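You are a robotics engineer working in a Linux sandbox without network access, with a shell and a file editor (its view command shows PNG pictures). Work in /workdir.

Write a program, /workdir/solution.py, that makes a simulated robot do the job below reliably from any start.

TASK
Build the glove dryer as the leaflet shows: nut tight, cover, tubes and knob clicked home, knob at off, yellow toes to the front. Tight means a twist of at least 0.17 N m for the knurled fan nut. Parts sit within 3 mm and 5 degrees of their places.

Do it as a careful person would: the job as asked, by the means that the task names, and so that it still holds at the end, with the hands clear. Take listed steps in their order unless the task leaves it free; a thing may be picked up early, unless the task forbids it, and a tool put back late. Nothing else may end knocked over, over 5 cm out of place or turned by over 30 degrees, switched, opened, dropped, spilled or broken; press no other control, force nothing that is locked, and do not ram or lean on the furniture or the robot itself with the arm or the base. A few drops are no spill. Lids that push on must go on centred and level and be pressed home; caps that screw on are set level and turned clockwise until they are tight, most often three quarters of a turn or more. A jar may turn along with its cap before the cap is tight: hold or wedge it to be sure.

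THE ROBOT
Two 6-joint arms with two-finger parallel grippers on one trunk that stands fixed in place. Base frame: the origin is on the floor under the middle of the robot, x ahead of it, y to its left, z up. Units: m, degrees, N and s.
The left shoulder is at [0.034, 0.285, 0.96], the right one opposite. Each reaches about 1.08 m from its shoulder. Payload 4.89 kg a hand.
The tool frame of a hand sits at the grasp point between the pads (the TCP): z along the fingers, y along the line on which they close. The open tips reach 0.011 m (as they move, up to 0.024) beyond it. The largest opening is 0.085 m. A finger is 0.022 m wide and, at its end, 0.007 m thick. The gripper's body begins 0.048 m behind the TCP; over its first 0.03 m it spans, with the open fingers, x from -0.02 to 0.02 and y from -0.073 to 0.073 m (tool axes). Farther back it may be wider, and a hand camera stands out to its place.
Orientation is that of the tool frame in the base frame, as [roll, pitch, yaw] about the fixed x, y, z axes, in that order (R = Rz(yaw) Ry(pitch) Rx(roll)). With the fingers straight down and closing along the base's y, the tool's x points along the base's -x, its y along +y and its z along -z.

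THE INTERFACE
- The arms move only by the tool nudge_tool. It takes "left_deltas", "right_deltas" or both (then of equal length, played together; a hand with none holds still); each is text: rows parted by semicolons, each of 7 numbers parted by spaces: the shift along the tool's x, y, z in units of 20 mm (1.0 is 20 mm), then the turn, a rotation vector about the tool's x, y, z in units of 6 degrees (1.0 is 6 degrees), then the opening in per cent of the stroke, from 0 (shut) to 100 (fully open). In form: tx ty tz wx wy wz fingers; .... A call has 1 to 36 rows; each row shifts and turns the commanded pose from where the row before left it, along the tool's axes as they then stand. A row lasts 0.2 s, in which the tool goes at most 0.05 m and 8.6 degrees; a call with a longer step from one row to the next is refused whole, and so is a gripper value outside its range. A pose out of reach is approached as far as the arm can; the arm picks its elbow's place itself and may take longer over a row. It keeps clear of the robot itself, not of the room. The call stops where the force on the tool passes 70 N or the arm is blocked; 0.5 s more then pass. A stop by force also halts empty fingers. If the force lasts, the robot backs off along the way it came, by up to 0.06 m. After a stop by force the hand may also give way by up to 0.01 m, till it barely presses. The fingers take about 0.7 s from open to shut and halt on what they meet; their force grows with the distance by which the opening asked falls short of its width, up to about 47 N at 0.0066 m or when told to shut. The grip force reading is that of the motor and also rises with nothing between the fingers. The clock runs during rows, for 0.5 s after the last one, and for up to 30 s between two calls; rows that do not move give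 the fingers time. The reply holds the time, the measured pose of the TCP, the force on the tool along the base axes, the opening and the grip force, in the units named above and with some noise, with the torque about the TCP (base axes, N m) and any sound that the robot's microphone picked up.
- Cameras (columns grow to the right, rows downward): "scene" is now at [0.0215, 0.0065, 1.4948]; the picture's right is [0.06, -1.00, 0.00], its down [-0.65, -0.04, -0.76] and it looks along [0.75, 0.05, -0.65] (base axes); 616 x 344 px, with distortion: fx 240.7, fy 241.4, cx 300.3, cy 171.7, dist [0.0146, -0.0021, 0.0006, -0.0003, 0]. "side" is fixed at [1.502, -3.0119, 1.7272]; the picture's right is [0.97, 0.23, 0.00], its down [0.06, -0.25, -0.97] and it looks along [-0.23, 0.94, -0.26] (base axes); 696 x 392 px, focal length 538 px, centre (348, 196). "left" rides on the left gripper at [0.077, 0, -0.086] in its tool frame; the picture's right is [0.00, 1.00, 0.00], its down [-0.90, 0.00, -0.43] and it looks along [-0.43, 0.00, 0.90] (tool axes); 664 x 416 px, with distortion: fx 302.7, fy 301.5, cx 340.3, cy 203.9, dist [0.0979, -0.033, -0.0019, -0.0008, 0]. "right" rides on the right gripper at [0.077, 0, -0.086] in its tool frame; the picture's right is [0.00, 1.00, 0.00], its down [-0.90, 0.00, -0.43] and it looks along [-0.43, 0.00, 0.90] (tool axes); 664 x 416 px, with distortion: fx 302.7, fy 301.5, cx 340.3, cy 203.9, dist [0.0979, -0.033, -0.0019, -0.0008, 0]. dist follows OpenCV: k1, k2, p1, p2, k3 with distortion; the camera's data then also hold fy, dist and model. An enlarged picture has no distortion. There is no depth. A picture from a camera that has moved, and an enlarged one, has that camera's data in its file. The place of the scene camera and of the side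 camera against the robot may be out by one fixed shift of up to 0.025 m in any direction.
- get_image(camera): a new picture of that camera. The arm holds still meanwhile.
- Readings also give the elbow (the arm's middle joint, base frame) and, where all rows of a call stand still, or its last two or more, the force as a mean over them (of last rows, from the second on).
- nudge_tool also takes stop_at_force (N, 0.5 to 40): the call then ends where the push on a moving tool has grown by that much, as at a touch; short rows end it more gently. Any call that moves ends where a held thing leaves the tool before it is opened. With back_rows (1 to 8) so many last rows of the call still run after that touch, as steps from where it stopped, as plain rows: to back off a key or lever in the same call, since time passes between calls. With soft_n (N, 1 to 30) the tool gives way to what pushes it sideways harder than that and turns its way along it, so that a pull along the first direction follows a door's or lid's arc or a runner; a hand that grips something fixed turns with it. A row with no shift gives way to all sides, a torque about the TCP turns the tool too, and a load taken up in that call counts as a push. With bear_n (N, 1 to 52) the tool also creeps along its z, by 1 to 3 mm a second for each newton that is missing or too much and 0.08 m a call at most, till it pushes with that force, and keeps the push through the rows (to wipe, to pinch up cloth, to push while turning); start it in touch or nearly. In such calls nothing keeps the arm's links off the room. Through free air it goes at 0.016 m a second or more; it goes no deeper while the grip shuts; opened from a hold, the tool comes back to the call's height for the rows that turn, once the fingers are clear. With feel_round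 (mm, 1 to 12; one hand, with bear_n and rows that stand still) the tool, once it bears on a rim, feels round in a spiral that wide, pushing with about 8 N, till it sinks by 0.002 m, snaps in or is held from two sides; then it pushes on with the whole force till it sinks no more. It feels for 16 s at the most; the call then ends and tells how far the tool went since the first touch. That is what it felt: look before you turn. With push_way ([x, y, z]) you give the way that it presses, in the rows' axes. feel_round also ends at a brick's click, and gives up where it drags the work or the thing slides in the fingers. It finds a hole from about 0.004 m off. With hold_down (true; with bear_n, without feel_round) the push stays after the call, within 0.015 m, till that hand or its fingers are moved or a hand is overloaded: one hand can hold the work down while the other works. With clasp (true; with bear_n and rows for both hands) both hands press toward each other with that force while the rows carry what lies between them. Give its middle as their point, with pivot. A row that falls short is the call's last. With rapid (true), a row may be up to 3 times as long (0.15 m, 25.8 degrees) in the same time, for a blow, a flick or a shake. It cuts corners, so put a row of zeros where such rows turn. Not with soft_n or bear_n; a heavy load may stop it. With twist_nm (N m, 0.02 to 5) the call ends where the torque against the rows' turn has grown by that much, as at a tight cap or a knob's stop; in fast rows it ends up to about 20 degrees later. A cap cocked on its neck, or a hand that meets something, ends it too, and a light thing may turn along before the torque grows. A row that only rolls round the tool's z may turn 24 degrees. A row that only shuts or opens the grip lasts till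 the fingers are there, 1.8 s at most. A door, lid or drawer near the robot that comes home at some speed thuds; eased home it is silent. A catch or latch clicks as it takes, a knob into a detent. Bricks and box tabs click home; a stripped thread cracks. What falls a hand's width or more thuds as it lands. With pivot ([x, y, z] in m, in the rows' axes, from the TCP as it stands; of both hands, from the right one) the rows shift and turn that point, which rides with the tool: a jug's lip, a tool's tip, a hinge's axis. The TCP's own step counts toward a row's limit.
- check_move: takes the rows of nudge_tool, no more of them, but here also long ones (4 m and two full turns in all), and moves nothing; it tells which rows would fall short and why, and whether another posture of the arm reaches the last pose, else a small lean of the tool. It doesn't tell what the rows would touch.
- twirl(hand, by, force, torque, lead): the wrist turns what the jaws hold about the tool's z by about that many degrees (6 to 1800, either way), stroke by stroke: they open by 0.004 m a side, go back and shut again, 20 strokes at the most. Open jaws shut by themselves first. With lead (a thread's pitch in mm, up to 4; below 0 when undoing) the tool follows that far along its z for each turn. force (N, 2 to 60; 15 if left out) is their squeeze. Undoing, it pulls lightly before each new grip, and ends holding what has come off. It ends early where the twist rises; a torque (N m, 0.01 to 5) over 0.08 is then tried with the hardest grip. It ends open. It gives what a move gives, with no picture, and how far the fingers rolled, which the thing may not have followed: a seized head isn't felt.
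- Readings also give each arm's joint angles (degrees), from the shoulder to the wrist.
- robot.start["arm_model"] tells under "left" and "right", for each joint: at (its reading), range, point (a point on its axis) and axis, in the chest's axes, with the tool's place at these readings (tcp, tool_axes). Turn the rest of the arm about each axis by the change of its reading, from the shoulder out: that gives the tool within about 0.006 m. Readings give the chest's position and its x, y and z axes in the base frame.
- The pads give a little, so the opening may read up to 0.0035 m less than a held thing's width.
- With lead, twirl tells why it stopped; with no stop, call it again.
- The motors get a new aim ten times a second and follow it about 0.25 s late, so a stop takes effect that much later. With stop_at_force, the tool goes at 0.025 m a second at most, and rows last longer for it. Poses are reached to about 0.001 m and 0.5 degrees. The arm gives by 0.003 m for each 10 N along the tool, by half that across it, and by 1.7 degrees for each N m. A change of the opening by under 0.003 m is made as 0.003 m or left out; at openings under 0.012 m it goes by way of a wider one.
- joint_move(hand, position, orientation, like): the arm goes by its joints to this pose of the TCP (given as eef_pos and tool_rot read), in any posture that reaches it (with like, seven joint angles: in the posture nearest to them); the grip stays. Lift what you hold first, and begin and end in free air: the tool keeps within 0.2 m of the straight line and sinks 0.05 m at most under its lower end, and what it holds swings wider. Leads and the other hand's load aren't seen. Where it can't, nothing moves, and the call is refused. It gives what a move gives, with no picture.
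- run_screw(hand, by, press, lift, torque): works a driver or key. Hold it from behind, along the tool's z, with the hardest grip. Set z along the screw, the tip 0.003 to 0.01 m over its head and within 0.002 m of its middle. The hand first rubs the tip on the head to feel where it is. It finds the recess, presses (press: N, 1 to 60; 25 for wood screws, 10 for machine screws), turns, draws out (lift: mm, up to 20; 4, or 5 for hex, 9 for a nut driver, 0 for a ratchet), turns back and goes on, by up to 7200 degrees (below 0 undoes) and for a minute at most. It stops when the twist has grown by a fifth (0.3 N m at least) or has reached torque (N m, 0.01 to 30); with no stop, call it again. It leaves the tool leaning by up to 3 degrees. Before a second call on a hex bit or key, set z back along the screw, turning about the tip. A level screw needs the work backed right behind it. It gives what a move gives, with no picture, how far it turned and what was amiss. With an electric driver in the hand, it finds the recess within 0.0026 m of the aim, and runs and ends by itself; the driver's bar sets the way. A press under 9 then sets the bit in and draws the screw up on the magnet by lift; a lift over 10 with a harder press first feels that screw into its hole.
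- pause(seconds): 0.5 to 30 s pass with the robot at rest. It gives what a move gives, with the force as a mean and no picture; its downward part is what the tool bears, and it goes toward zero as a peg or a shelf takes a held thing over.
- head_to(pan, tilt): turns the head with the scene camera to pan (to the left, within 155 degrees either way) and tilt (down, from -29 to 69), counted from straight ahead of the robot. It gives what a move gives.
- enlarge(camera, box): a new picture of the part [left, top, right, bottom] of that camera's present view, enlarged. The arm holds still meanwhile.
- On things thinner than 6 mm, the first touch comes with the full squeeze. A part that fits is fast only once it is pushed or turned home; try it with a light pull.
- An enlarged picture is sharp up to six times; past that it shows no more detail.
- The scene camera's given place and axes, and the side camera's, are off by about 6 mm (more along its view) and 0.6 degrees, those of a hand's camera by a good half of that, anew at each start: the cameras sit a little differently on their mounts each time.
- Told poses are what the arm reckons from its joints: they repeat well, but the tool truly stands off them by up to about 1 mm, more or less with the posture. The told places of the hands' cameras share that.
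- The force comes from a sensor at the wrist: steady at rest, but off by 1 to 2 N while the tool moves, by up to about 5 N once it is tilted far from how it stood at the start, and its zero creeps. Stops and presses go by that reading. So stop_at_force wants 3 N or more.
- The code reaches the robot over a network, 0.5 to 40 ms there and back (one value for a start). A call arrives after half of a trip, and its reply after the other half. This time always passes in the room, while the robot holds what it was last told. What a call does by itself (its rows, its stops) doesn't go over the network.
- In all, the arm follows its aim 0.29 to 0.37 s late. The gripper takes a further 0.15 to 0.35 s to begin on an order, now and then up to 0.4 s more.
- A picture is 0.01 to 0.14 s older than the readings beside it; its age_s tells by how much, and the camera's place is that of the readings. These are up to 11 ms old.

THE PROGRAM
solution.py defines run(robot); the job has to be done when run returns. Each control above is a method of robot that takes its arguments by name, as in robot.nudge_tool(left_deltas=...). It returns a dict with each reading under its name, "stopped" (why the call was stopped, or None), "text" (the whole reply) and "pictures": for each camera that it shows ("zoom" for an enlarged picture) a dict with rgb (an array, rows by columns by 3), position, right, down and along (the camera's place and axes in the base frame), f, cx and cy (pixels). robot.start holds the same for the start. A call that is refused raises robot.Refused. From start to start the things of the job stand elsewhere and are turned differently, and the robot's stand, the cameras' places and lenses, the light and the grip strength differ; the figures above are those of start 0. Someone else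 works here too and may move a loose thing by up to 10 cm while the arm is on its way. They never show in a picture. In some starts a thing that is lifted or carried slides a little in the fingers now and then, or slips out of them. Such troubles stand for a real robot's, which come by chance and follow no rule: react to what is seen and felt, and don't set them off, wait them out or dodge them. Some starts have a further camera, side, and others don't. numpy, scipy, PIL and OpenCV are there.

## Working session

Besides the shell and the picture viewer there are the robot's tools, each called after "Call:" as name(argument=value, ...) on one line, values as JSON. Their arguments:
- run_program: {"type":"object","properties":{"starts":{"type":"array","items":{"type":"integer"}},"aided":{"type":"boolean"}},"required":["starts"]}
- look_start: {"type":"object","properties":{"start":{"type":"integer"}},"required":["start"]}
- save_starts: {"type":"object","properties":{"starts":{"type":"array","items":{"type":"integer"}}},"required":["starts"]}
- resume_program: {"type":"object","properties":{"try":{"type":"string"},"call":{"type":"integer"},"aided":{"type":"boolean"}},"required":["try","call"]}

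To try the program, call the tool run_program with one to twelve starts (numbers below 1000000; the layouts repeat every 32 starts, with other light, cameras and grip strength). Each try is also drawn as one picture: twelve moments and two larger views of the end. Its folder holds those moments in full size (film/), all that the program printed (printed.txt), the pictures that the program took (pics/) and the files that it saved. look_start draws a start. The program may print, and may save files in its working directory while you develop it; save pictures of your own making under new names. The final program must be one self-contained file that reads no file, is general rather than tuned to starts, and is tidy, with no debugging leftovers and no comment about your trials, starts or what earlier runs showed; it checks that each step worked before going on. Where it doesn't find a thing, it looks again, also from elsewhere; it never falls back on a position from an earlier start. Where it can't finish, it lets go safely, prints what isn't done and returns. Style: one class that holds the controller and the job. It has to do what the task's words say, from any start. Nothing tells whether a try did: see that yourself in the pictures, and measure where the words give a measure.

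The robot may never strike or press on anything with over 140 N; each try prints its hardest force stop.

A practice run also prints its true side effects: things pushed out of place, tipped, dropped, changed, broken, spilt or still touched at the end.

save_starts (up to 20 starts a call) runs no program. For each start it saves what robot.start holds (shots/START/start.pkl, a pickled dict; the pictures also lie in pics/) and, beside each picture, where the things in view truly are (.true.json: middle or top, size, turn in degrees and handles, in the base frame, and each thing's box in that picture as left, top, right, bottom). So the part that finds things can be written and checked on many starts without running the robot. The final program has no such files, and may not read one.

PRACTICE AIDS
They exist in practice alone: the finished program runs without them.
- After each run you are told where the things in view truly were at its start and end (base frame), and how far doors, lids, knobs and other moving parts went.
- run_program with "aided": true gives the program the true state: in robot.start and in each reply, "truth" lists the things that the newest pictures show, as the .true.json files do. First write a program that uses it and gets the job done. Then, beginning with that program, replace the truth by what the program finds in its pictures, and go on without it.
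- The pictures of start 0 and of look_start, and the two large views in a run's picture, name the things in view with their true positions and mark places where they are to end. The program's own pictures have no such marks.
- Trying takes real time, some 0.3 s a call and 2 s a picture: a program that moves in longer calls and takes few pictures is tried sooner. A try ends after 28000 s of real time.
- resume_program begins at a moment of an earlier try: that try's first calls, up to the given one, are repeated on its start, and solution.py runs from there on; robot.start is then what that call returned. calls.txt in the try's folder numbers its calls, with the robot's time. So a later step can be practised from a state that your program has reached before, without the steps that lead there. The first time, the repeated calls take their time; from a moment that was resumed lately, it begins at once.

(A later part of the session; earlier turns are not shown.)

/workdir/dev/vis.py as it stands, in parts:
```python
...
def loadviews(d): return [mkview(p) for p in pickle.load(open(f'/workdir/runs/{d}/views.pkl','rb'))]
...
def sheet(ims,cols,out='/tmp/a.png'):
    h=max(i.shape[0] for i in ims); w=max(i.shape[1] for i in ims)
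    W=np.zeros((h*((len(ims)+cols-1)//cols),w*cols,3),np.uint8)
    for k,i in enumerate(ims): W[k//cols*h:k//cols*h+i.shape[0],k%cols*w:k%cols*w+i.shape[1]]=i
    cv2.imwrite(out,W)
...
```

Call:
run_program(starts=[0])

```text
start 0: the program ran to its end; ended at 179 s after 117 calls; force stops 3, the hardest at 227 N; side effects: none; picture: runs/009_start0/film.png
truly, at the start (base frame, m): glove dryer base middle [0.881, -0.188, 0.787], turned -90.0 degrees; fan middle [0.661, 0.283, 0.749], turned -28.0 degrees; air filter middle [0.728, 0.401, 0.759], turned 95.0 degrees; scent cartridge middle [0.857, 0.11, 0.76], turned -65.0 degrees; seal collar middle [0.646, 0.467, 0.746], turned -117.0 degrees; boot nozzle middle [0.748, 0.219, 0.77], turned 150.0 degrees; seal collar middle [0.918, 0.093, 0.746], turned 14.0 degrees; boot nozzle middle [0.814, -0.444, 0.77], turned 122.0 degrees; seal collar middle [0.748, 0.113, 0.746], turned 139.0 degrees; glove nozzle middle [0.837, 0.019, 0.781], turned 79.0 degrees; seal collar middle [0.815, 0.326, 0.746], turned -125.0 degrees; glove nozzle middle [0.72, -0.428, 0.781], turned -69.0 degrees; knurled fan nut middle [0.713, -0.015, 0.745], turned 147.0 degrees; fan cover middle [0.73, -0.287, 0.77], turned -179.0 degrees; timer knob middle [0.733, -0.19, 0.748], turned -44.0 degrees; long air tube middle [0.988, 0.259, 0.758], turned -174.0 degrees
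truly, at the end (base frame, m): glove dryer base middle [0.888, -0.189, 0.787], turned -88.0 degrees; fan middle [0.661, 0.283, 0.749], turned -28.0 degrees; air filter middle [0.728, 0.401, 0.759], turned 95.0 degrees; scent cartridge middle [0.859, 0.11, 0.76], turned -65.0 degrees; seal collar middle [0.646, 0.467, 0.746], turned -117.0 degrees; boot nozzle middle [0.749, 0.22, 0.77], turned 155.0 degrees; seal collar middle [0.918, 0.093, 0.746], turned 14.0 degrees; boot nozzle middle [0.814, -0.444, 0.77], turned 122.0 degrees; seal collar middle [0.748, 0.113, 0.746], turned 139.0 degrees; glove nozzle middle [0.837, 0.019, 0.781], turned 79.0 degrees; seal collar middle [0.815, 0.326, 0.746], turned -125.0 degrees; glove nozzle middle [0.725, -0.426, 0.781], turned -69.0 degrees; knurled fan nut middle [0.713, -0.015, 0.745], turned 147.0 degrees; fan cover middle [0.73, -0.287, 0.77], turned -179.0 degrees; timer knob middle [0.733, -0.19, 0.748], turned -44.0 degrees; long air tube middle [0.988, 0.259, 0.758], turned -174.0 degrees
```

```bash
cd /workdir; D=$(ls -d runs/* | tail -1); grep -v -E "^fingers [a-z]+ 0.0[0-9]" $D/log.txt | sed 's/real [0-9.]* //' | cut -c1-150 | awk '/^zt/{printf "%s ",$0; next} {print}'; python3 - <<E
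exec(open('/workdir/dev/vis.py').read())
V=loadviews('$(basename $D)')
sheet([cv2.resize(np.ascontiguousarray(v.rgb[::-1,::-1,::-1]),None,fx=.7,fy=.7,interpolation=cv2.INTER_AREA) for v in V],4)
E
```

```text
go left [0.55   0.1965 1.1211] n 6 err [ 0.6  0.2 -0.3] [-0.1   0.16  0.  ] t 1.9 +1.9 None q4 104.6 F [-1.1, -4.4, 2.0]
go right [ 0.6  -0.4   1.05] n 6 err [ 0.2 -0.7  0. ] [-0.1  0.2  0.1] t 1.9 +1.9 None q4 97.6 F [-0.1, -0.1, -0.6]
fingers right 0 0.0382 46.6 +2.1 F [-2.8, -0.4, 8.4] None
go right [ 0.72  -0.428  0.95 ] n 4 err [ 0.4 -0.   0.4] [-0.2  0.  -0.1] t 8.3 +1.5 None q4 87.1 F [0.1, 0.4, -1.0]
go right [ 0.72  -0.428  0.95 ] n 21 err [-0.4 -0.1  0.6] [-0.2 -0.3  0.1] t 27.8 +4.9 None q4 87.3 F [-0.9, 0.3, -1.0]
go right [ 0.72   -0.428   0.7826] n 4 err [ -0.4   0.9 -24.6] [ 0.  -0.2  0.1] t 29.4 +1.6 stopped in row 4 (right hand): the force on the tool passe
zt 0.075 yaw -69 fingers right 0 0.014 46.6 +1.8 F [-0.3, -0.2, -0.2] None
zt 0.065 yaw -69 fingers right 0 0.0158 47.0 +1.9 F [-0.3, -0.3, 0.7] None
zt 0.055 yaw -69 fingers right 0 0.0169 47.0 +1.7 F [-0.6, 0.0, 0.3] None
zt 0.045 yaw -69 fingers right 0 0.0176 46.8 +1.8 F [0.2, -0.2, -0.2] None
zt 0.035 yaw -69 fingers right 0 0.0252 46.6 +1.9 F [-0.5, 0.1, 0.4] None
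zt 0.025 yaw -69 fingers right 0 0.0328 46.9 +1.9 F [-1.0, 0.2, 4.3] None
zt 0.075 yaw 21 fingers right 0 0.0439 45.4 +2.3 F [-1.3, -0.9, 4.3] None
zt 0.065 yaw 21 fingers right 0 0.0446 35.2 +2.1 F [0.9, -0.3, 3.5] stopped in row 1 (right hand): the force on the tool passed its limit at 70 N (the readings are fr
zt 0.055 yaw 21 fingers right 0 0.0479 43.4 +2.1 F [0.0, -2.3, 11.9] None
zt 0.045 yaw 21 fingers right 0 0.0 36.7 +2.1 F [-1.8, 1.3, 36.3] None
zt 0.035 yaw 21 fingers right 0 0.054 47.1 +2.0 F [-0.4, -0.5, 2.6] None
zt 0.025 yaw 21 fingers right 0 0.054 46.4 +2.0 F [-0.3, -0.4, 0.4] None
go right [ 0.55   -0.1965  1.1211] n 6 err [-8.7 -0.1 -2.5] [ 0.22  0.16 -0.16] t 97.8 +2.3 None q4 103.7 F [0.0, 1.2, -1.2]
go left [0.6  0.4  1.05] n 6 err [ 0.1  0.9 -0.2] [-0.1 -0.2 -0.1] t 97.8 +2.3 None q4 97.8 F [-0.1, 0.3, -0.2]
fingers left 0 0.0158 46.3 +1.2 F [0.1, -0.1, 0.9] None
go left [0.857 0.11  0.95 ] n 4 err [0.6 0.2 0.6] [ 0.   0.3 -0. ] t 104.0 +1.5 None q4 34.5 F [0.2, 0.0, -0.9]
go left [0.857 0.11  0.95 ] n 9 err [ 0.3 -0.3  0.2] [-0.2 -0.1  0.1] t 121.0 +2.5 None q4 35.4 F [-0.3, 0.5, 0.0]
zt 0.055 yaw 60 fingers left 0 0.0 38.0 +2.3 F [-0.4, 0.0, 1.4] stopped in row 1 (left hand): the held thing left the tool; the commanded pose is now the measured one
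zt 0.045 yaw 60 fingers left 0 0.0382 46.8 +1.7 F [-0.2, 0.5, -0.1] None
zt 0.035 yaw 60 fingers left 0 0.0421 46.4 +2.1 F [-0.2, 0.3, 0.4] None
zt 0.025 yaw 60 fingers left 0 0.0428 46.2 +2.2 F [0.3, 0.4, 0.5] None
zt 0.015 yaw 60 fingers left 0 0.0436 47.0 +2.1 F [-0.4, 0.0, 0.3] None
go left [0.8836 0.23   1.0051] n 3 err [-0.7 -0.2 -1.4] [ 0.01 -0.04  0.1 ] t 152.2 +1.3 None q4 43.0 F [-0.6, 0.7, -0.2]
go left [0.7865 0.2955 0.9586] n 2 err [-0.4  0.5 -0.6] [-0.07 -0.04 -0.07] t 154.6 +1.4 None q4 103.4 F [0.1, -0.8, 0.1]
go left [0.6  0.4  1.05] n 3 err [0.6 0.5 0. ] [ 0.3 -0.8  0. ] t 157.0 +1.4 None q4 98.4 F [-0.3, -0.3, -0.3]
go right [ 0.829  -0.2985  0.95  ] n 18 err [-1.1 -1.7 -7.8] [ 0.1 -0.1  0.2] t 161.3 +4.3 None q4 59.7 F [-0.4, -0.6, 0.2]
go right [ 0.829  -0.2985  0.8337] n 3 err [-0.8 -1.3 -5.5] [ 0.2 -0.1  0.2] t 162.5 +1.2 None q4 67.9 F [-0.2, -0.3, -0.3]
fingers right 0 0.0299 46.2 +2.2 F [0.0, 3.5, 0.3] None
go right [ 0.833  -0.2985  0.8337] n 3 err [ 2.9 -1.1 -5.5] [-0.1  0.3  0.1] t 165.9 +1.2 None q4 67.3 F [-10.5, 2.0, 3.3]
go right [ 0.837  -0.2985  0.8337] n 3 err [ 3.6 -2.1 -5.2] [ 0.   0.5 -0.4] t 167.2 +1.3 None q4 66.2 F [-14.4, -1.9, 3.9]
go right [ 0.841  -0.2985  0.8337] n 3 err [ 3.5 -2.3 -5. ] [ 0.1  0.6 -0.4] t 168.5 +1.3 None q4 65.0 F [-14.1, -4.0, 3.7]
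go right [ 0.845  -0.2985  0.8337] n 3 err [ 3.4 -3.1 -4.9] [ 0.1  0.6 -0.4] t 169.8 +1.3 None q4 64.1 F [-13.3, -3.6, 3.4]
go right [ 0.829  -0.2985  0.95  ] n 3 err [-0.2 -1.4 -4.2] [0.1 0.  0.1] t 172.9 +1.2 None q4 60.0 F [-0.2, -0.4, -0.9]
0.9 [-1.  55.5 43.  98.5 90.  -1. ]
go right [ 0.9 -0.3  0.9] n 2 err [ 0.3 -1.  -3.7] [0.1 0.3 0.1] t 174.0 +1.1 None q4 42.4 F [-0.2, 0.0, 0.0]
0.92 [-0.9 59.8 34.8 94.6 90.  -0.9]
go right [ 0.92 -0.3   0.9 ] n 1 err [-0.1 -0.2 -2. ] [0.1 0.2 0.1] t 175.1 +1.1 None q4 34.2 F [-0.3, -0.2, -0.7]
0.93 [-0.9 62.3 29.9 92.2 90.  -0.9]
go right [ 0.93 -0.3   0.9 ] n 1 err [-0.6 -0.3 -2.1] [ 0.1 -0.3  0.1] t 175.9 +0.8 None q4 30.2 F [-1.0, -0.7, -0.2]
0.94 [-0.9 65.3 24.  89.3 90.  -0.9]
go right [ 0.94 -0.3   0.9 ] n 1 err [ 0.  -0.5 -1. ] [ 0.1 -0.4  0.1] t 176.8 +0.9 None q4 25.1 F [-0.3, 0.3, -0.5]
0.95 [-0.9 69.3 16.1 85.3 90.  -0.9]
go right [ 0.95 -0.3   0.9 ] n 1 err [-0.3  0.2 -1.5] [ 0.1 -0.1 -0.3] t 177.7 +0.9 None q4 16.3 F [-0.4, -0.4, -0.1]
0.96 [-0.9 77.1  0.  77.1 90.  -0.9]
go right [ 0.96 -0.3   0.9 ] n 1 err [ 0.9 -0.5 -0.6] [-0.3 -0.2  0.1] t 178.6 +0.9 None q4 2.7 F [-0.5, -0.4, -0.1]
real total 170 sim 179
```

View /tmp/a.png

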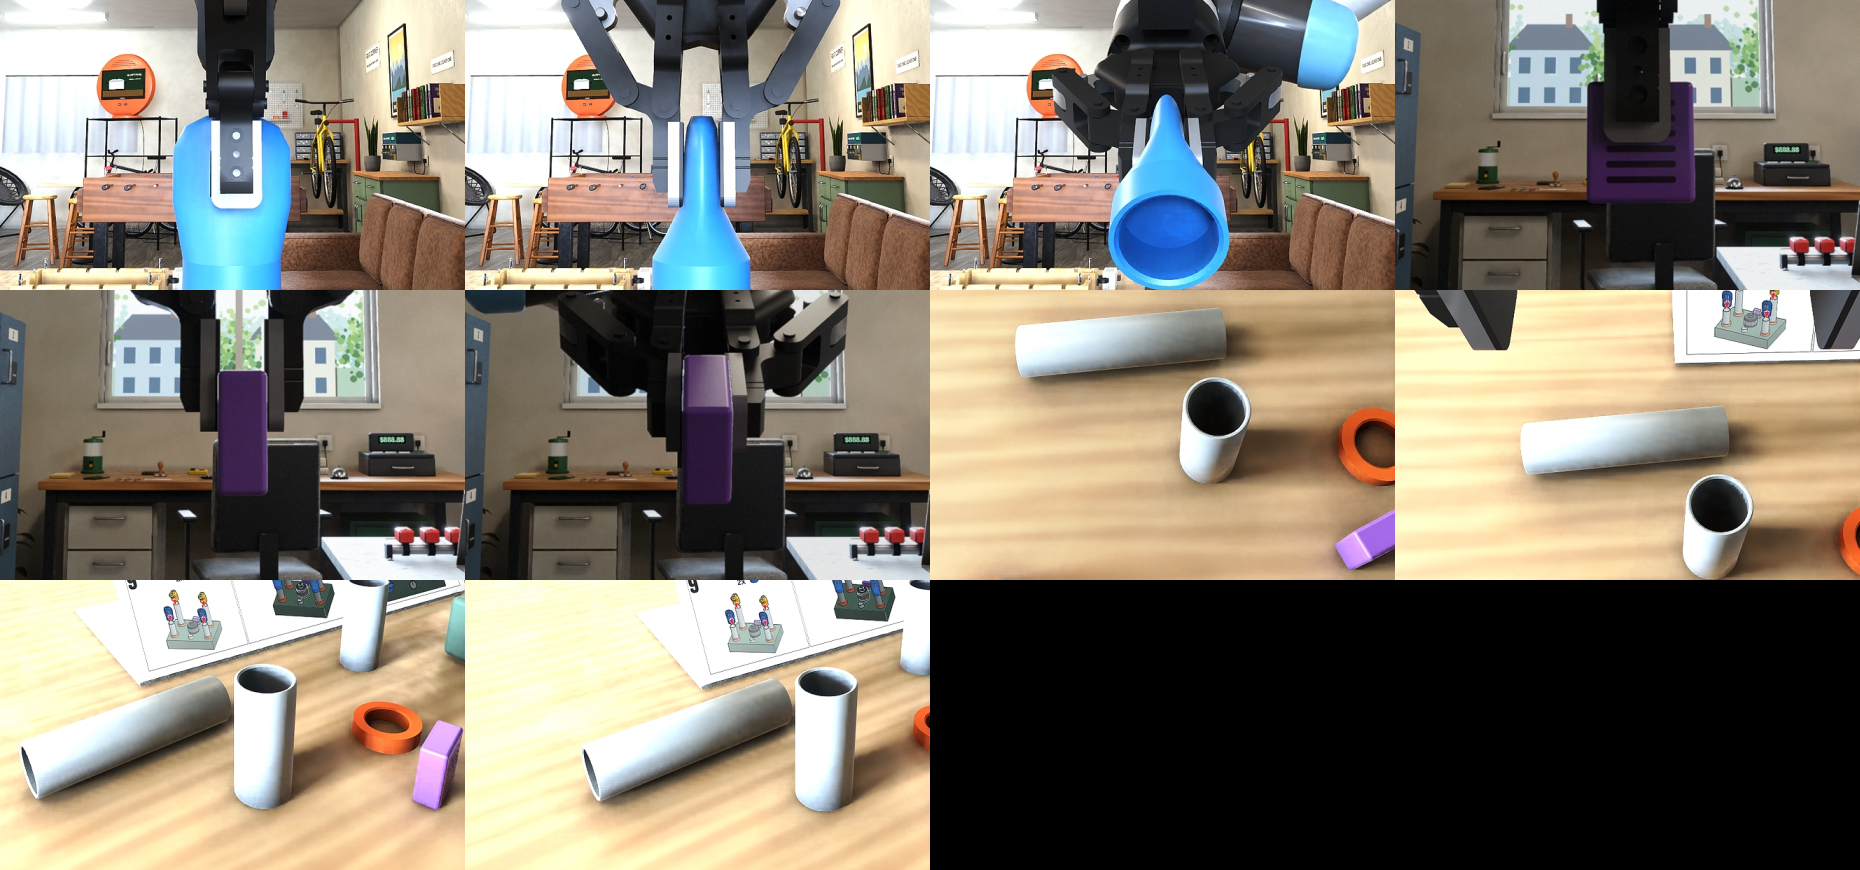

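```bash
cd /workdir; ls; wc -l src/* dev/*; cat src/a_geom.py
```

```text
dev
pics
runs
shots
solution.py
src
start0
  140 src/a_geom.py
  182 src/b_mesh.py
   14 dev/e1.py
   21 dev/e2.py
   34 dev/e3.py
   19 dev/e4.py
   42 dev/e5.py
   62 dev/lib0.py
   54 dev/lib1.py
    2 dev/mk.sh
   14 dev/rect.py
   45 dev/shape.py
   14 dev/sheet.py
   38 dev/vis.py
  681 total
from types import SimpleNamespace as Record

import cv2
import numpy as np
from scipy.spatial.transform import Rotation

MM = 0.001
HANDS = ("left", "right")


# --------------------------------------------------------------------------------------
# Poses: 4 x 4 matrices, angles in degrees. Most functions also take stacks of them.
# --------------------------------------------------------------------------------------

def shift(x=0.0, y=0.0, z=0.0):
    x, y, z = np.broadcast_arrays(x, y, z)
    pose = np.tile(np.eye(4), x.shape + (1, 1))
    pose[..., :3, 3] = np.stack([x, y, z], -1)
    return pose


def turn(axis, degrees):
    angle = np.radians(degrees)
    i, j = {"x": (1, 2), "y": (2, 0), "z": (0, 1)}[axis]
    pose = np.tile(np.eye(4), np.shape(angle) + (1, 1))
    pose[..., i, i] = pose[..., j, j] = np.cos(angle)
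    pose[..., j, i] = np.sin(angle)
    pose[..., i, j] = -np.sin(angle)
    return pose


def twist(values):
    """The pose with this shift (m) and rotation vector (degrees)."""
    pose = shift(*values[:3])
    pose[:3, :3] = Rotation.from_rotvec(values[3:6], degrees=True).as_matrix()
    return pose


def untwist(pose):
    return np.r_[pose[:3, 3], Rotation.from_matrix(pose[:3, :3]).as_rotvec(degrees=True)]


def inverse(pose):
    return np.linalg.inv(pose)


def apply(pose, points):
    """The points (n x 3) moved by a pose, or by each pose of a stack."""
    return np.asarray(points) @ np.swapaxes(pose[..., :3, :3], -1, -2) + pose[..., None, :3, 3]


def norm(vectors):
    return np.linalg.norm(vectors, axis=-1)


def unit(vectors):
    return vectors / np.maximum(norm(vectors), 1e-12)[..., None]


def dot(first, second):
    return (first * second).sum(-1)


def wrap(degrees, period=360.0):
    return (degrees + period / 2) % period - period / 2


def heading(vector):
    return np.degrees(np.arctan2(vector[..., 1], vector[..., 0]))


def lean(pose):
    """The angle between a pose's z axis and the vertical."""
    return np.degrees(np.arccos(np.clip(pose[..., 2, 2], -1, 1)))


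def hand_down(yaw=0.0, tilt=0.0):
    """Fingers down, then tipped toward the heading yaw; the camera is on the side facing away."""
    return turn("z", yaw) @ turn("y", 180.0 - np.asarray(tilt, float))


# --------------------------------------------------------------------------------------
# The arms. The left one is the mirror image of the right one.
# --------------------------------------------------------------------------------------

ARM_ROOT = np.array([0.06, -0.42, 0.96])
UPPER_ARM, FOREARM, WRIST_ASIDE, WRIST_AHEAD, HAND_LENGTH = 0.425, 0.392, 0.134, 0.0998, 0.2422
JOINT_LOW = np.array([-100.0, -60.0, 14.0, -40.0, 22.0, -171.0])
JOINT_HIGH = np.array([100.0, 105.0, 150.0, 265.0, 158.0, 171.0])
MIRROR = np.diag([1.0, -1.0, 1.0, 1.0])
UP = np.array([0.0, 0.0, 1.0])


def as_right_arm(hand, pose):
    return MIRROR @ pose @ MIRROR if hand == "left" else pose


def arm_plane(point, aside):
    """Swing angle and axes of the arm's plane when the point lies so far to the side of it."""
    offset = point - ARM_ROOT
    swing = np.arctan2(offset[..., 1], offset[..., 0]) - np.arcsin(
        np.clip(aside / np.maximum(norm(offset[..., :2]), 1e-6), -1, 1))
    ahead = np.stack([np.cos(swing), np.sin(swing), 0 * swing], -1)
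    return swing, ahead, np.cross(UP, ahead)


def solve_arm(hand, pose):
    """Joint angles for tool poses, whether they are usable, and the chain of joint centres."""
    pose = as_right_arm(hand, pose)
    tool_x, tool_z = pose[..., :3, 0], pose[..., :3, 2]
    wrist3 = pose[..., :3, 3] - HAND_LENGTH * tool_z
    swing, ahead, left = arm_plane(wrist3, WRIST_ASIDE)
    bend = np.arccos(np.clip(dot(tool_z, left), -1, 1))
    pitch = np.arctan2(dot(tool_z, ahead), -tool_z[..., 2])
    link = np.cos(pitch)[..., None] * ahead + np.sin(pitch)[..., None] * UP
    roll = np.arctan2(dot(np.cross(-link, tool_x), tool_z), dot(-link, tool_x))
    wrist2 = wrist3 - WRIST_AHEAD * link
    wrist1 = wrist2 - WRIST_ASIDE * left
    out, high = dot(wrist1 - ARM_ROOT, ahead), wrist1[..., 2] - ARM_ROOT[2]
    cosine = (out ** 2 + high ** 2 - UPPER_ARM ** 2 - FOREARM ** 2) / (2 * UPPER_ARM * FOREARM)
    elbow = np.arccos(np.clip(cosine, -1, 1))
    shoulder = np.arctan2(out, high) - np.arctan2(FOREARM * np.sin(elbow),
                                                  UPPER_ARM + FOREARM * np.cos(elbow))
    joints = np.degrees(np.stack([swing, shoulder, elbow, shoulder + elbow + pitch, bend, roll], -1))
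    usable = ((joints > JOINT_LOW) & (joints < JOINT_HIGH)).all(-1)
    middle = ARM_ROOT + UPPER_ARM * (np.sin(shoulder)[..., None] * ahead + np.cos(shoulder)[..., None] * UP)
    chain = np.stack([middle, wrist1, wrist2, wrist3], -2)
    return joints, usable, chain * [1, -1, 1] if hand == "left" else chain


def blend(hand, start, end, shares):
    """Tool poses on the straight line from start to end, the wrist's joints turning evenly."""
    ends = np.stack([start, end])
    joints = solve_arm(hand, ends)[0]
    wrists = np.stack([joints[:, 3] - joints[:, 1] - joints[:, 2], joints[:, 4], joints[:, 5]], -1)
    values = np.hstack([as_right_arm(hand, ends)[:, :3, 3], wrists])
    x, y, z, pitch, bend, roll = (values[0] + np.outer(shares, values[1] - values[0])).T
    swing = arm_plane(np.stack([x, y, z], -1), WRIST_ASIDE + HAND_LENGTH * np.cos(np.radians(bend)))[0]
    poses = shift(x, y, z) @ hand_down(np.degrees(swing), pitch) @ turn("x", bend - 90) @ turn("z", roll)
    return as_right_arm(hand, poses)
```

```bash
cd /workdir; cat src/b_mesh.py; cat dev/lib1.py; cat dev/vis.py; cat dev/mk.sh
```

```text
# --------------------------------------------------------------------------------------
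# Meshes. Their measures are given in millimetres.
# --------------------------------------------------------------------------------------

def loft(rings, paint, at=(0, 0, 0), sides=40):
    """A skin through level rings, listed up the outside and down the inside.

    A ring is (height, radius) or (height, half width in x, half width in y, shift in y).
    There is one paint for all, or one for each band. With four sides the rings are rectangles.
    """
    angles = (np.arange(sides) + 0.5) * 2 * np.pi / sides
    circle = np.stack([np.cos(angles), np.sin(angles)], -1) * (2 ** 0.5 if sides == 4 else 1)
    corners = []
    for ring in rings:
        height, half_x, half_y, centre_y = ring if len(ring) == 4 else (*ring, ring[1], 0)
        corners.append(np.c_[circle * [half_x, half_y] + [0, centre_y], np.full(sides, height)] + at)
    paints = paint.split()
    triangles, painted = [], []
    for band, (low, high) in enumerate(zip(corners, corners[1:])):
        low_next, high_next = np.roll(low, -1, 0), np.roll(high, -1, 0)
        triangles += [np.stack([low, low_next, high_next], 1), np.stack([low, high_next, high], 1)]
        painted += [paints[band % len(paints)]] * (2 * sides)
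    return np.concatenate(triangles) * MM, np.array(painted)


def block(half_x, half_y, bottom, top, paint, at=(0, 0, 0)):
    rings = [(bottom, 0), (bottom, half_x, half_y, 0), (top, half_x, half_y, 0), (top, 0)]
    return loft(rings, paint, at, 4)


def patch(half_x, half_y, paint, at):
    """A level rectangle of paint."""
    return loft([(0, half_x, half_y, 0), (0, 0)], paint, at, 4)


def moved(pose, skin):
    return apply(pose, skin[0]), skin[1]


def solid(*skins):
    """One mesh of several skins, with the edges that show as lines from any side."""
    triangles = np.concatenate([skin[0] for skin in skins])
    paints = np.concatenate([skin[1] for skin in skins])
    normals = np.cross(triangles[:, 1] - triangles[:, 0], triangles[:, 2] - triangles[:, 0])
    real = norm(normals) > 1e-10
    triangles, paints, normals = triangles[real], paints[real], normals[real]
    areas, normals = norm(normals) / 2, unit(normals)
    corners, index = np.unique(triangles.reshape(-1, 3).round(7), axis=0, return_inverse=True)
    faces_at = {}
    for face, (a, b, c) in enumerate(index.reshape(-1, 3).tolist()):
        for edge in ((a, b), (b, c), (c, a)):
            faces_at.setdefault(tuple(sorted(edge)), []).append(face)
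    first, second = np.array([(faces[0], faces[-1]) for faces in faces_at.values()]).T
    sharp = dot(normals[first], normals[second]) < np.cos(np.radians(40))
    return Record(triangles=triangles, paints=paints, normals=normals, areas=areas, corners=corners,
                  edges=corners[np.array(list(faces_at))], first=first, second=second,
                  lines=sharp | (paints[first] != paints[second]) | (first == second))


def facing(mesh, pose):
    """Which faces of a mesh, posed in the camera's frame, look toward the camera."""
    return dot(mesh.normals, inverse(pose)[:3, 3] - mesh.triangles[:, 0]) > 1e-7


def covered(points, triangles):
    """Which points lie behind a triangle, all in the camera's frame."""
    triangles = triangles[np.abs(np.linalg.det(triangles)) > 1e-14]
    if not len(triangles) or not len(points):
        return np.zeros(len(points), bool)
    a, b, c = (points.astype(np.float32) @ part
               for part in np.linalg.inv(triangles).astype(np.float32).transpose(2, 1, 0))
    behind = a + b + c > 1 + 1.2 * MM / norm(points)[:, None]
    return ((a > 0) & (b > 0) & (c > 0) & behind).any(1)


# --------------------------------------------------------------------------------------
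# Fitting meshes to the edges in pictures
# --------------------------------------------------------------------------------------

def project(view, points):
    """Pixels of points in the camera's frame."""
    return points[..., :2] / np.maximum(points[..., 2:], 0.01) * view.focal + view.centre


def in_sight(view, pixels, border=3):
    """Which pixels lie in the picture and are not taken up by the fingers."""
    height, width = view.free.shape
    u, v = np.rint(np.moveaxis(pixels, -1, 0)).astype(int)
    inside = (u >= border) & (u < width - border) & (v >= border) & (v < height - border)
    return inside & view.free[np.clip(v, 0, height - 1), np.clip(u, 0, width - 1)]


def sample(picture, pixels):
    flat = pixels.reshape(len(pixels), -1, 2).astype(np.float32)
    values = cv2.remap(picture, flat, None, cv2.INTER_LINEAR, borderMode=cv2.BORDER_REPLICATE)
    return values.reshape(pixels.shape[:-1] + picture.shape[2:])


def blurred(view, step):
    if step not in view.blurs:
        view.blurs[step] = cv2.GaussianBlur(view.rgb.astype(np.float32), (0, 0), 0.6 * step)
    return view.blurs[step]


def outline(mesh, pose, view, count, screens=None):
    """Points on the edges of a mesh that show in a view, with their normals in the picture."""
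    front = facing(mesh, pose)
    rim = front[mesh.first] != front[mesh.second]
    shown = rim | (mesh.lines & front[mesh.first])
    edges, rim = mesh.edges[shown], rim[shown]
    ends = project(view, apply(pose, edges))
    lengths = np.minimum(norm(ends[:, 1] - ends[:, 0]), 2000) + 1e-9
    total = np.cumsum(lengths)
    marks = np.arange(1.0, total[-1], max(2.0, total[-1] / (12 * count))) if len(total) else np.zeros(0)
    which = np.searchsorted(total, marks)
    share = ((total[which] - marks) / lengths[which])[:, None]
    points = edges[which, 0] * share + edges[which, 1] * (1 - share)
    keep = np.flatnonzero(in_sight(view, project(view, apply(pose, points))))
    keep = keep[::len(keep) // count + 1]
    walls = apply(pose, mesh.triangles[front])
    walls = walls if screens is None else np.concatenate([walls, screens])
    keep = keep[~covered(apply(pose, points[keep]), walls)]
    along = unit(ends[which[keep], 1] - ends[which[keep], 0])
    return points[keep], along[:, ::-1] * [1, -1], rim[which[keep]]


def edges_near(view, pixels, normals, step):
    """The three clearest edges within six steps of each pixel: offsets and strengths (0 to 1)."""
    offsets = np.arange(-8, 9) * step
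    line = pixels[:, None] + offsets[:, None] * normals[:, None]
    aside = 1.5 * step * (normals[:, ::-1] * [1, -1])[:, None]
    strips = [sample(blurred(view, step), line + k * aside) for k in (-1, 0, 1)]
    strip = sum(strips) / 3
    slope = norm(strip[:, 2:] - strip[:, :-2]) / (1 + strip[:, 1:-1].mean(-1) / 150)
    before, here, after = slope[:, :-2], slope[:, 1:-1], slope[:, 2:]
    peaks = np.where((here > before) & (here >= after), here, 0)
    places = offsets[2:-2] + step * 0.5 * (before - after) / np.minimum(before - 2 * here + after, -1e-3)
    best = np.argsort(-peaks, 1)[:, :3]
    peaks = np.take_along_axis(peaks, best, 1)
    return np.where(peaks > 0, np.take_along_axis(places, best, 1), 0), peaks ** 2 / (peaks ** 2 + 14.0 ** 2)


def fit(sightings, spread, steps, count=160, values=None):
    """The values that lay meshes best on the edges in pictures, and how well they then lie.

    A sighting has a mesh, a view, screens that hide parts of it, and place(values): the mesh's
    pose in the camera's frame. spread tells how far each value is expected to be from zero;
    steps are the pixel scales to go through, coarse to fine.
    """
    spread = np.asarray(spread, float)
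    values = np.zeros(len(spread)) if values is None else np.array(values, float)
    result = Record(values=values, support=0.0, seen=0, error=spread)
    for step in steps:
        slopes, offsets, strengths = [], [], []
        for sighting in sightings:
            view, pose = sighting.view, sighting.place(values)
            points, normals, _ = outline(sighting.mesh, pose, view, count, sighting.screens)
            if len(points) < 4:
                continue
            pixels = project(view, apply(pose, points))
            nudged = np.stack([sighting.place(values + nudge) for nudge in np.diag(spread * 1e-3)])
            slopes.append(dot(project(view, apply(nudged, points)) - pixels, normals).T * 1e3)
            places, strength = edges_near(view, pixels, normals, step)
            offsets.append(places)
            strengths.append(strength)
        if not slopes:
            return result
        slopes, offsets, strengths = map(np.concatenate, (slopes, offsets, strengths))
        change = np.zeros(len(spread))
        for width in step * np.array([3.5, 3.0, 2.5, 2.0, 1.6, 1.3, 1.0, 0.8, 0.8]):
            misses = offsets - (slopes @ change)[:, None]
            votes = strengths * np.exp(-0.5 * (misses / width) ** 2)
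            weights = votes / (votes.sum(1, keepdims=True) + 0.25) / (2 * width) ** 2
            firmness = (slopes.T * weights.sum(1)) @ slopes + np.eye(len(spread))
            change = np.linalg.solve(firmness, slopes.T @ (weights * offsets).sum(1) - values / spread)
        values = values + change * spread
        support = (strengths * np.exp(-0.5 * (misses / (1.2 * step)) ** 2)).max(1).mean()
        result = Record(values=values, support=support, seen=len(slopes),
                        error=np.sqrt(np.diag(np.linalg.inv(firmness))) * spread)
    return result
import time, os, pickle, builtins
def print(*a):
    with open('log.txt','a') as f: builtins.print(*a,file=f)
_al=unit(np.array([-0.43,0,0.90]))
MOUNT=np.eye(4); MOUNT[:3,:3]=np.stack([[0,1,0],np.cross(_al,[0,1,0]),_al],-1); MOUNT[:3,3]=[0.077,0,-0.086]
def tip(w): return 0.011+np.sqrt(0.0575**2-(w/2-0.0055)**2)-0.044
def sight(target,az,el,roll,dist,up=10):
    return shift(*target)@hand_down(az,90-el)@turn('z',90+roll)@shift(0,0,-dist)@turn('x',-up)@inverse(MOUNT)
class Dev:
    def __init__(s,robot):
        s.r=robot; s.last=robot.start; s.grip={'left':100,'right':100}; s.views=[]
        s.cmd={h:s.pose(h) for h in HANDS}; s.t0=time.time()
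    def pose(s,h):
        T=shift(*s.last[h+'_eef_pos']); T[:3,:3]=Rotation.from_euler('xyz',s.last[h+'_tool_rot'],degrees=True).as_matrix(); return T
    def call(s,name,**k):
        t=time.time(); r=getattr(s.r,name)(**k)
        if 'left_eef_pos' in r: s.last=r
        s.dt=time.time()-t
        return r
    def path(s,h,T,v,w,n=None):
        for m in ([n] if n else range(1,200)):
            P=blend(h,s.cmd[h],T,np.linspace(0,1,m+1))
            rows=[untwist(inverse(a)@b) for a,b in zip(P,P[1:])]
            if n or (max(norm(r[:3]) for r in rows)<=v and max(norm(r[3:]) for r in rows)<=w): return rows
    def text(s,h,rows):
        return ';'.join(' '.join('%.5f'%x for x in list(r[:3]/0.02)+list(r[3:]/6)+[s.grip[h]]) for r in rows)
    def go(s,v=0.048,w=8.4,quiet=False,opts={},**goal):
        if opts.get('rapid'): v*=3; w*=3
        n=max(len(s.path(h,T,v,w)) for h,T in goal.items())
        rows={h:s.path(h,T,v,w,n) for h,T in goal.items()}
        t=s.last['t']
        for i in range(0,n,36):
            r=s.call('nudge_tool',**{h+'_deltas':s.text(h,rows[h][i:i+36]) for h in goal},**opts)
            if r['stopped']: break
        for h,T in goal.items():
            e=untwist(inverse(T)@s.pose(h)); s.cmd[h]=s.pose(h) if r['stopped'] else T@twist(e*(0.25 if norm(np.array(r[h+'_contact_force']))<3 else 0))
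            if not quiet or r['stopped']: print('go',h,T[:3,3].round(4),'n',n,'err',(e[:3]*1000).round(1),e[3:].round(2),'t %.1f +%.1f real %.1f'%(r['t'],r['t']-t,s.dt),r['stopped'],'q4',s.last[h+'_joint angles'][3],'F',s.last[h+'_contact_force'])
        return r
    def fingers(s,h,w,n=1):
        s.grip[h]=float(np.clip(w/0.085*100,0,100)); t=s.last['t']
        r=s.call('nudge_tool',**{h+'_deltas':s.text(h,[np.zeros(6)]*n)})
        print('fingers',h,round(w,4),r[h+'_grip_width'],r[h+'_grasp_force'],'+%.1f'%(r['t']-t),'F',r[h+'_contact_force'],r['stopped'])
        return r
    def box(s,h,box,tag=''):
        r=s.call('enlarge',camera=h,box=[int(round(b)) for b in box]); p=dict(r['pictures']['zoom'])
        p.update(hand=h,tag=tag,tool=s.pose(h),width=s.last[h+'_grip_width'],box=box,truth=r.get('truth')); s.views.append(p); return p
    def zoom(s,h,point,k,tag=''):
        x,y,z=apply(inverse(s.pose(h)@MOUNT),[point])[0]; W,H=664,416
        u=np.clip(340.3+302.7*x/z,W/2/k,W-W/2/k); v=np.clip(203.9+301.5*y/z,H/2/k,H-H/2/k)
        return s.box(h,(u-W/2/k,v-H/2/k,u+W/2/k,v+H/2/k),tag)
    def save(s):
        pickle.dump(s.views,open('views.pkl','wb')); print('real total %.0f sim %.0f'%(time.time()-s.t0,s.last['t']))
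def thing(robot,name,k=0):
    return [t for t in robot.start['truth'] if t['name']==name][k]
import pickle,json,sys,time,glob
import os
for _f in sorted(glob.glob('/workdir/src/[a-e]_*.py')): exec(compile(open(_f).read(),_f,'exec'))
np.set_printoptions(suppress=True,linewidth=170,precision=4)
def mkview(p):
    T=np.eye(4); T[:3,:3]=Rotation.from_matrix(np.stack([p['right'],p['down'],p['along']],-1)).as_matrix(); T[:3,3]=p['position']
    return Record(rgb=p['rgb'],focal=p['f'],centre=np.array([p['cx'],p['cy']])-0.5,told=T,pose=T,free=np.ones(p['rgb'].shape[:2],bool),blurs={},hand=p.get('hand'),tag=p.get('tag'),width=p.get('width'),tool=p.get('tool'),truth=p.get('truth'))
def loadviews(d): return [mkview(p) for p in pickle.load(open(f'/workdir/runs/{d}/views.pkl','rb'))]
def loadpic(f,hand=None):
    c=json.load(open(f[:-4]+'.json')); c['rgb']=cv2.imread(f)[...,::-1].copy(); c['hand']=hand; return mkview(c)
def overlay(view,items,scale=1,count=900,crop=None,flip=True):
    im=cv2.resize(np.ascontiguousarray(view.rgb[...,::-1]),None,fx=scale,fy=scale,interpolation=cv2.INTER_CUBIC)
    im[cv2.resize((~view.free).astype('u1'),im.shape[1::-1],interpolation=cv2.INTER_NEAREST)>0,2]=110
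    allp=[]
    for mesh,pose in items:
        T=inverse(view.pose)@pose
        if apply(T,mesh.corners)[:,2].min()<0.02: continue
        p,n,_=outline(mesh,T,view,count)
        px=(project(view,apply(T,p))+0.5)*scale-0.5; allp.append(px)
        for u,v in np.rint(px).astype(int): im[v,u]=(255,0,255)
    if crop and allp and len(np.vstack(allp)):
        c=np.vstack(allp); c=(c.min(0)+c.max(0))/2; im=cv2.getRectSubPix(im,crop,(float(int(c[0]))+.5,float(int(c[1]))+.5))
    return np.ascontiguousarray(im[::-1,::-1]) if flip else im
def sheet(ims,cols,out='/tmp/a.png'):
    h=max(i.shape[0] for i in ims); w=max(i.shape[1] for i in ims)
    W=np.zeros((h*((len(ims)+cols-1)//cols),w*cols,3),np.uint8)
    for k,i in enumerate(ims): W[k//cols*h:k//cols*h+i.shape[0],k%cols*w:k%cols*w+i.shape[1]]=i
    cv2.imwrite(out,W)
def truth(s):
    th={}
    for f in glob.glob(f'/workdir/shots/{s%32}/pics/*.true.json'):
        for t in json.load(open(f))['things']: th[(t['name'],tuple(t['centre']))]=t
    return list(th.values())
def tri(views,pixels):
    A=np.zeros((3,3)); b=np.zeros(3)
    for v,p in zip(views,pixels):
        d=v.pose[:3,:3]@unit(np.r_[(np.array(p)-v.centre)/v.focal,1]); M=np.eye(3)-np.outer(d,d); A+=M; b+=M@v.pose[:3,3]
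    return np.linalg.solve(A,b)
#!/bin/bash
cd /workdir; cat src/a_geom.py dev/lib1.py dev/$1.py > solution.py
```

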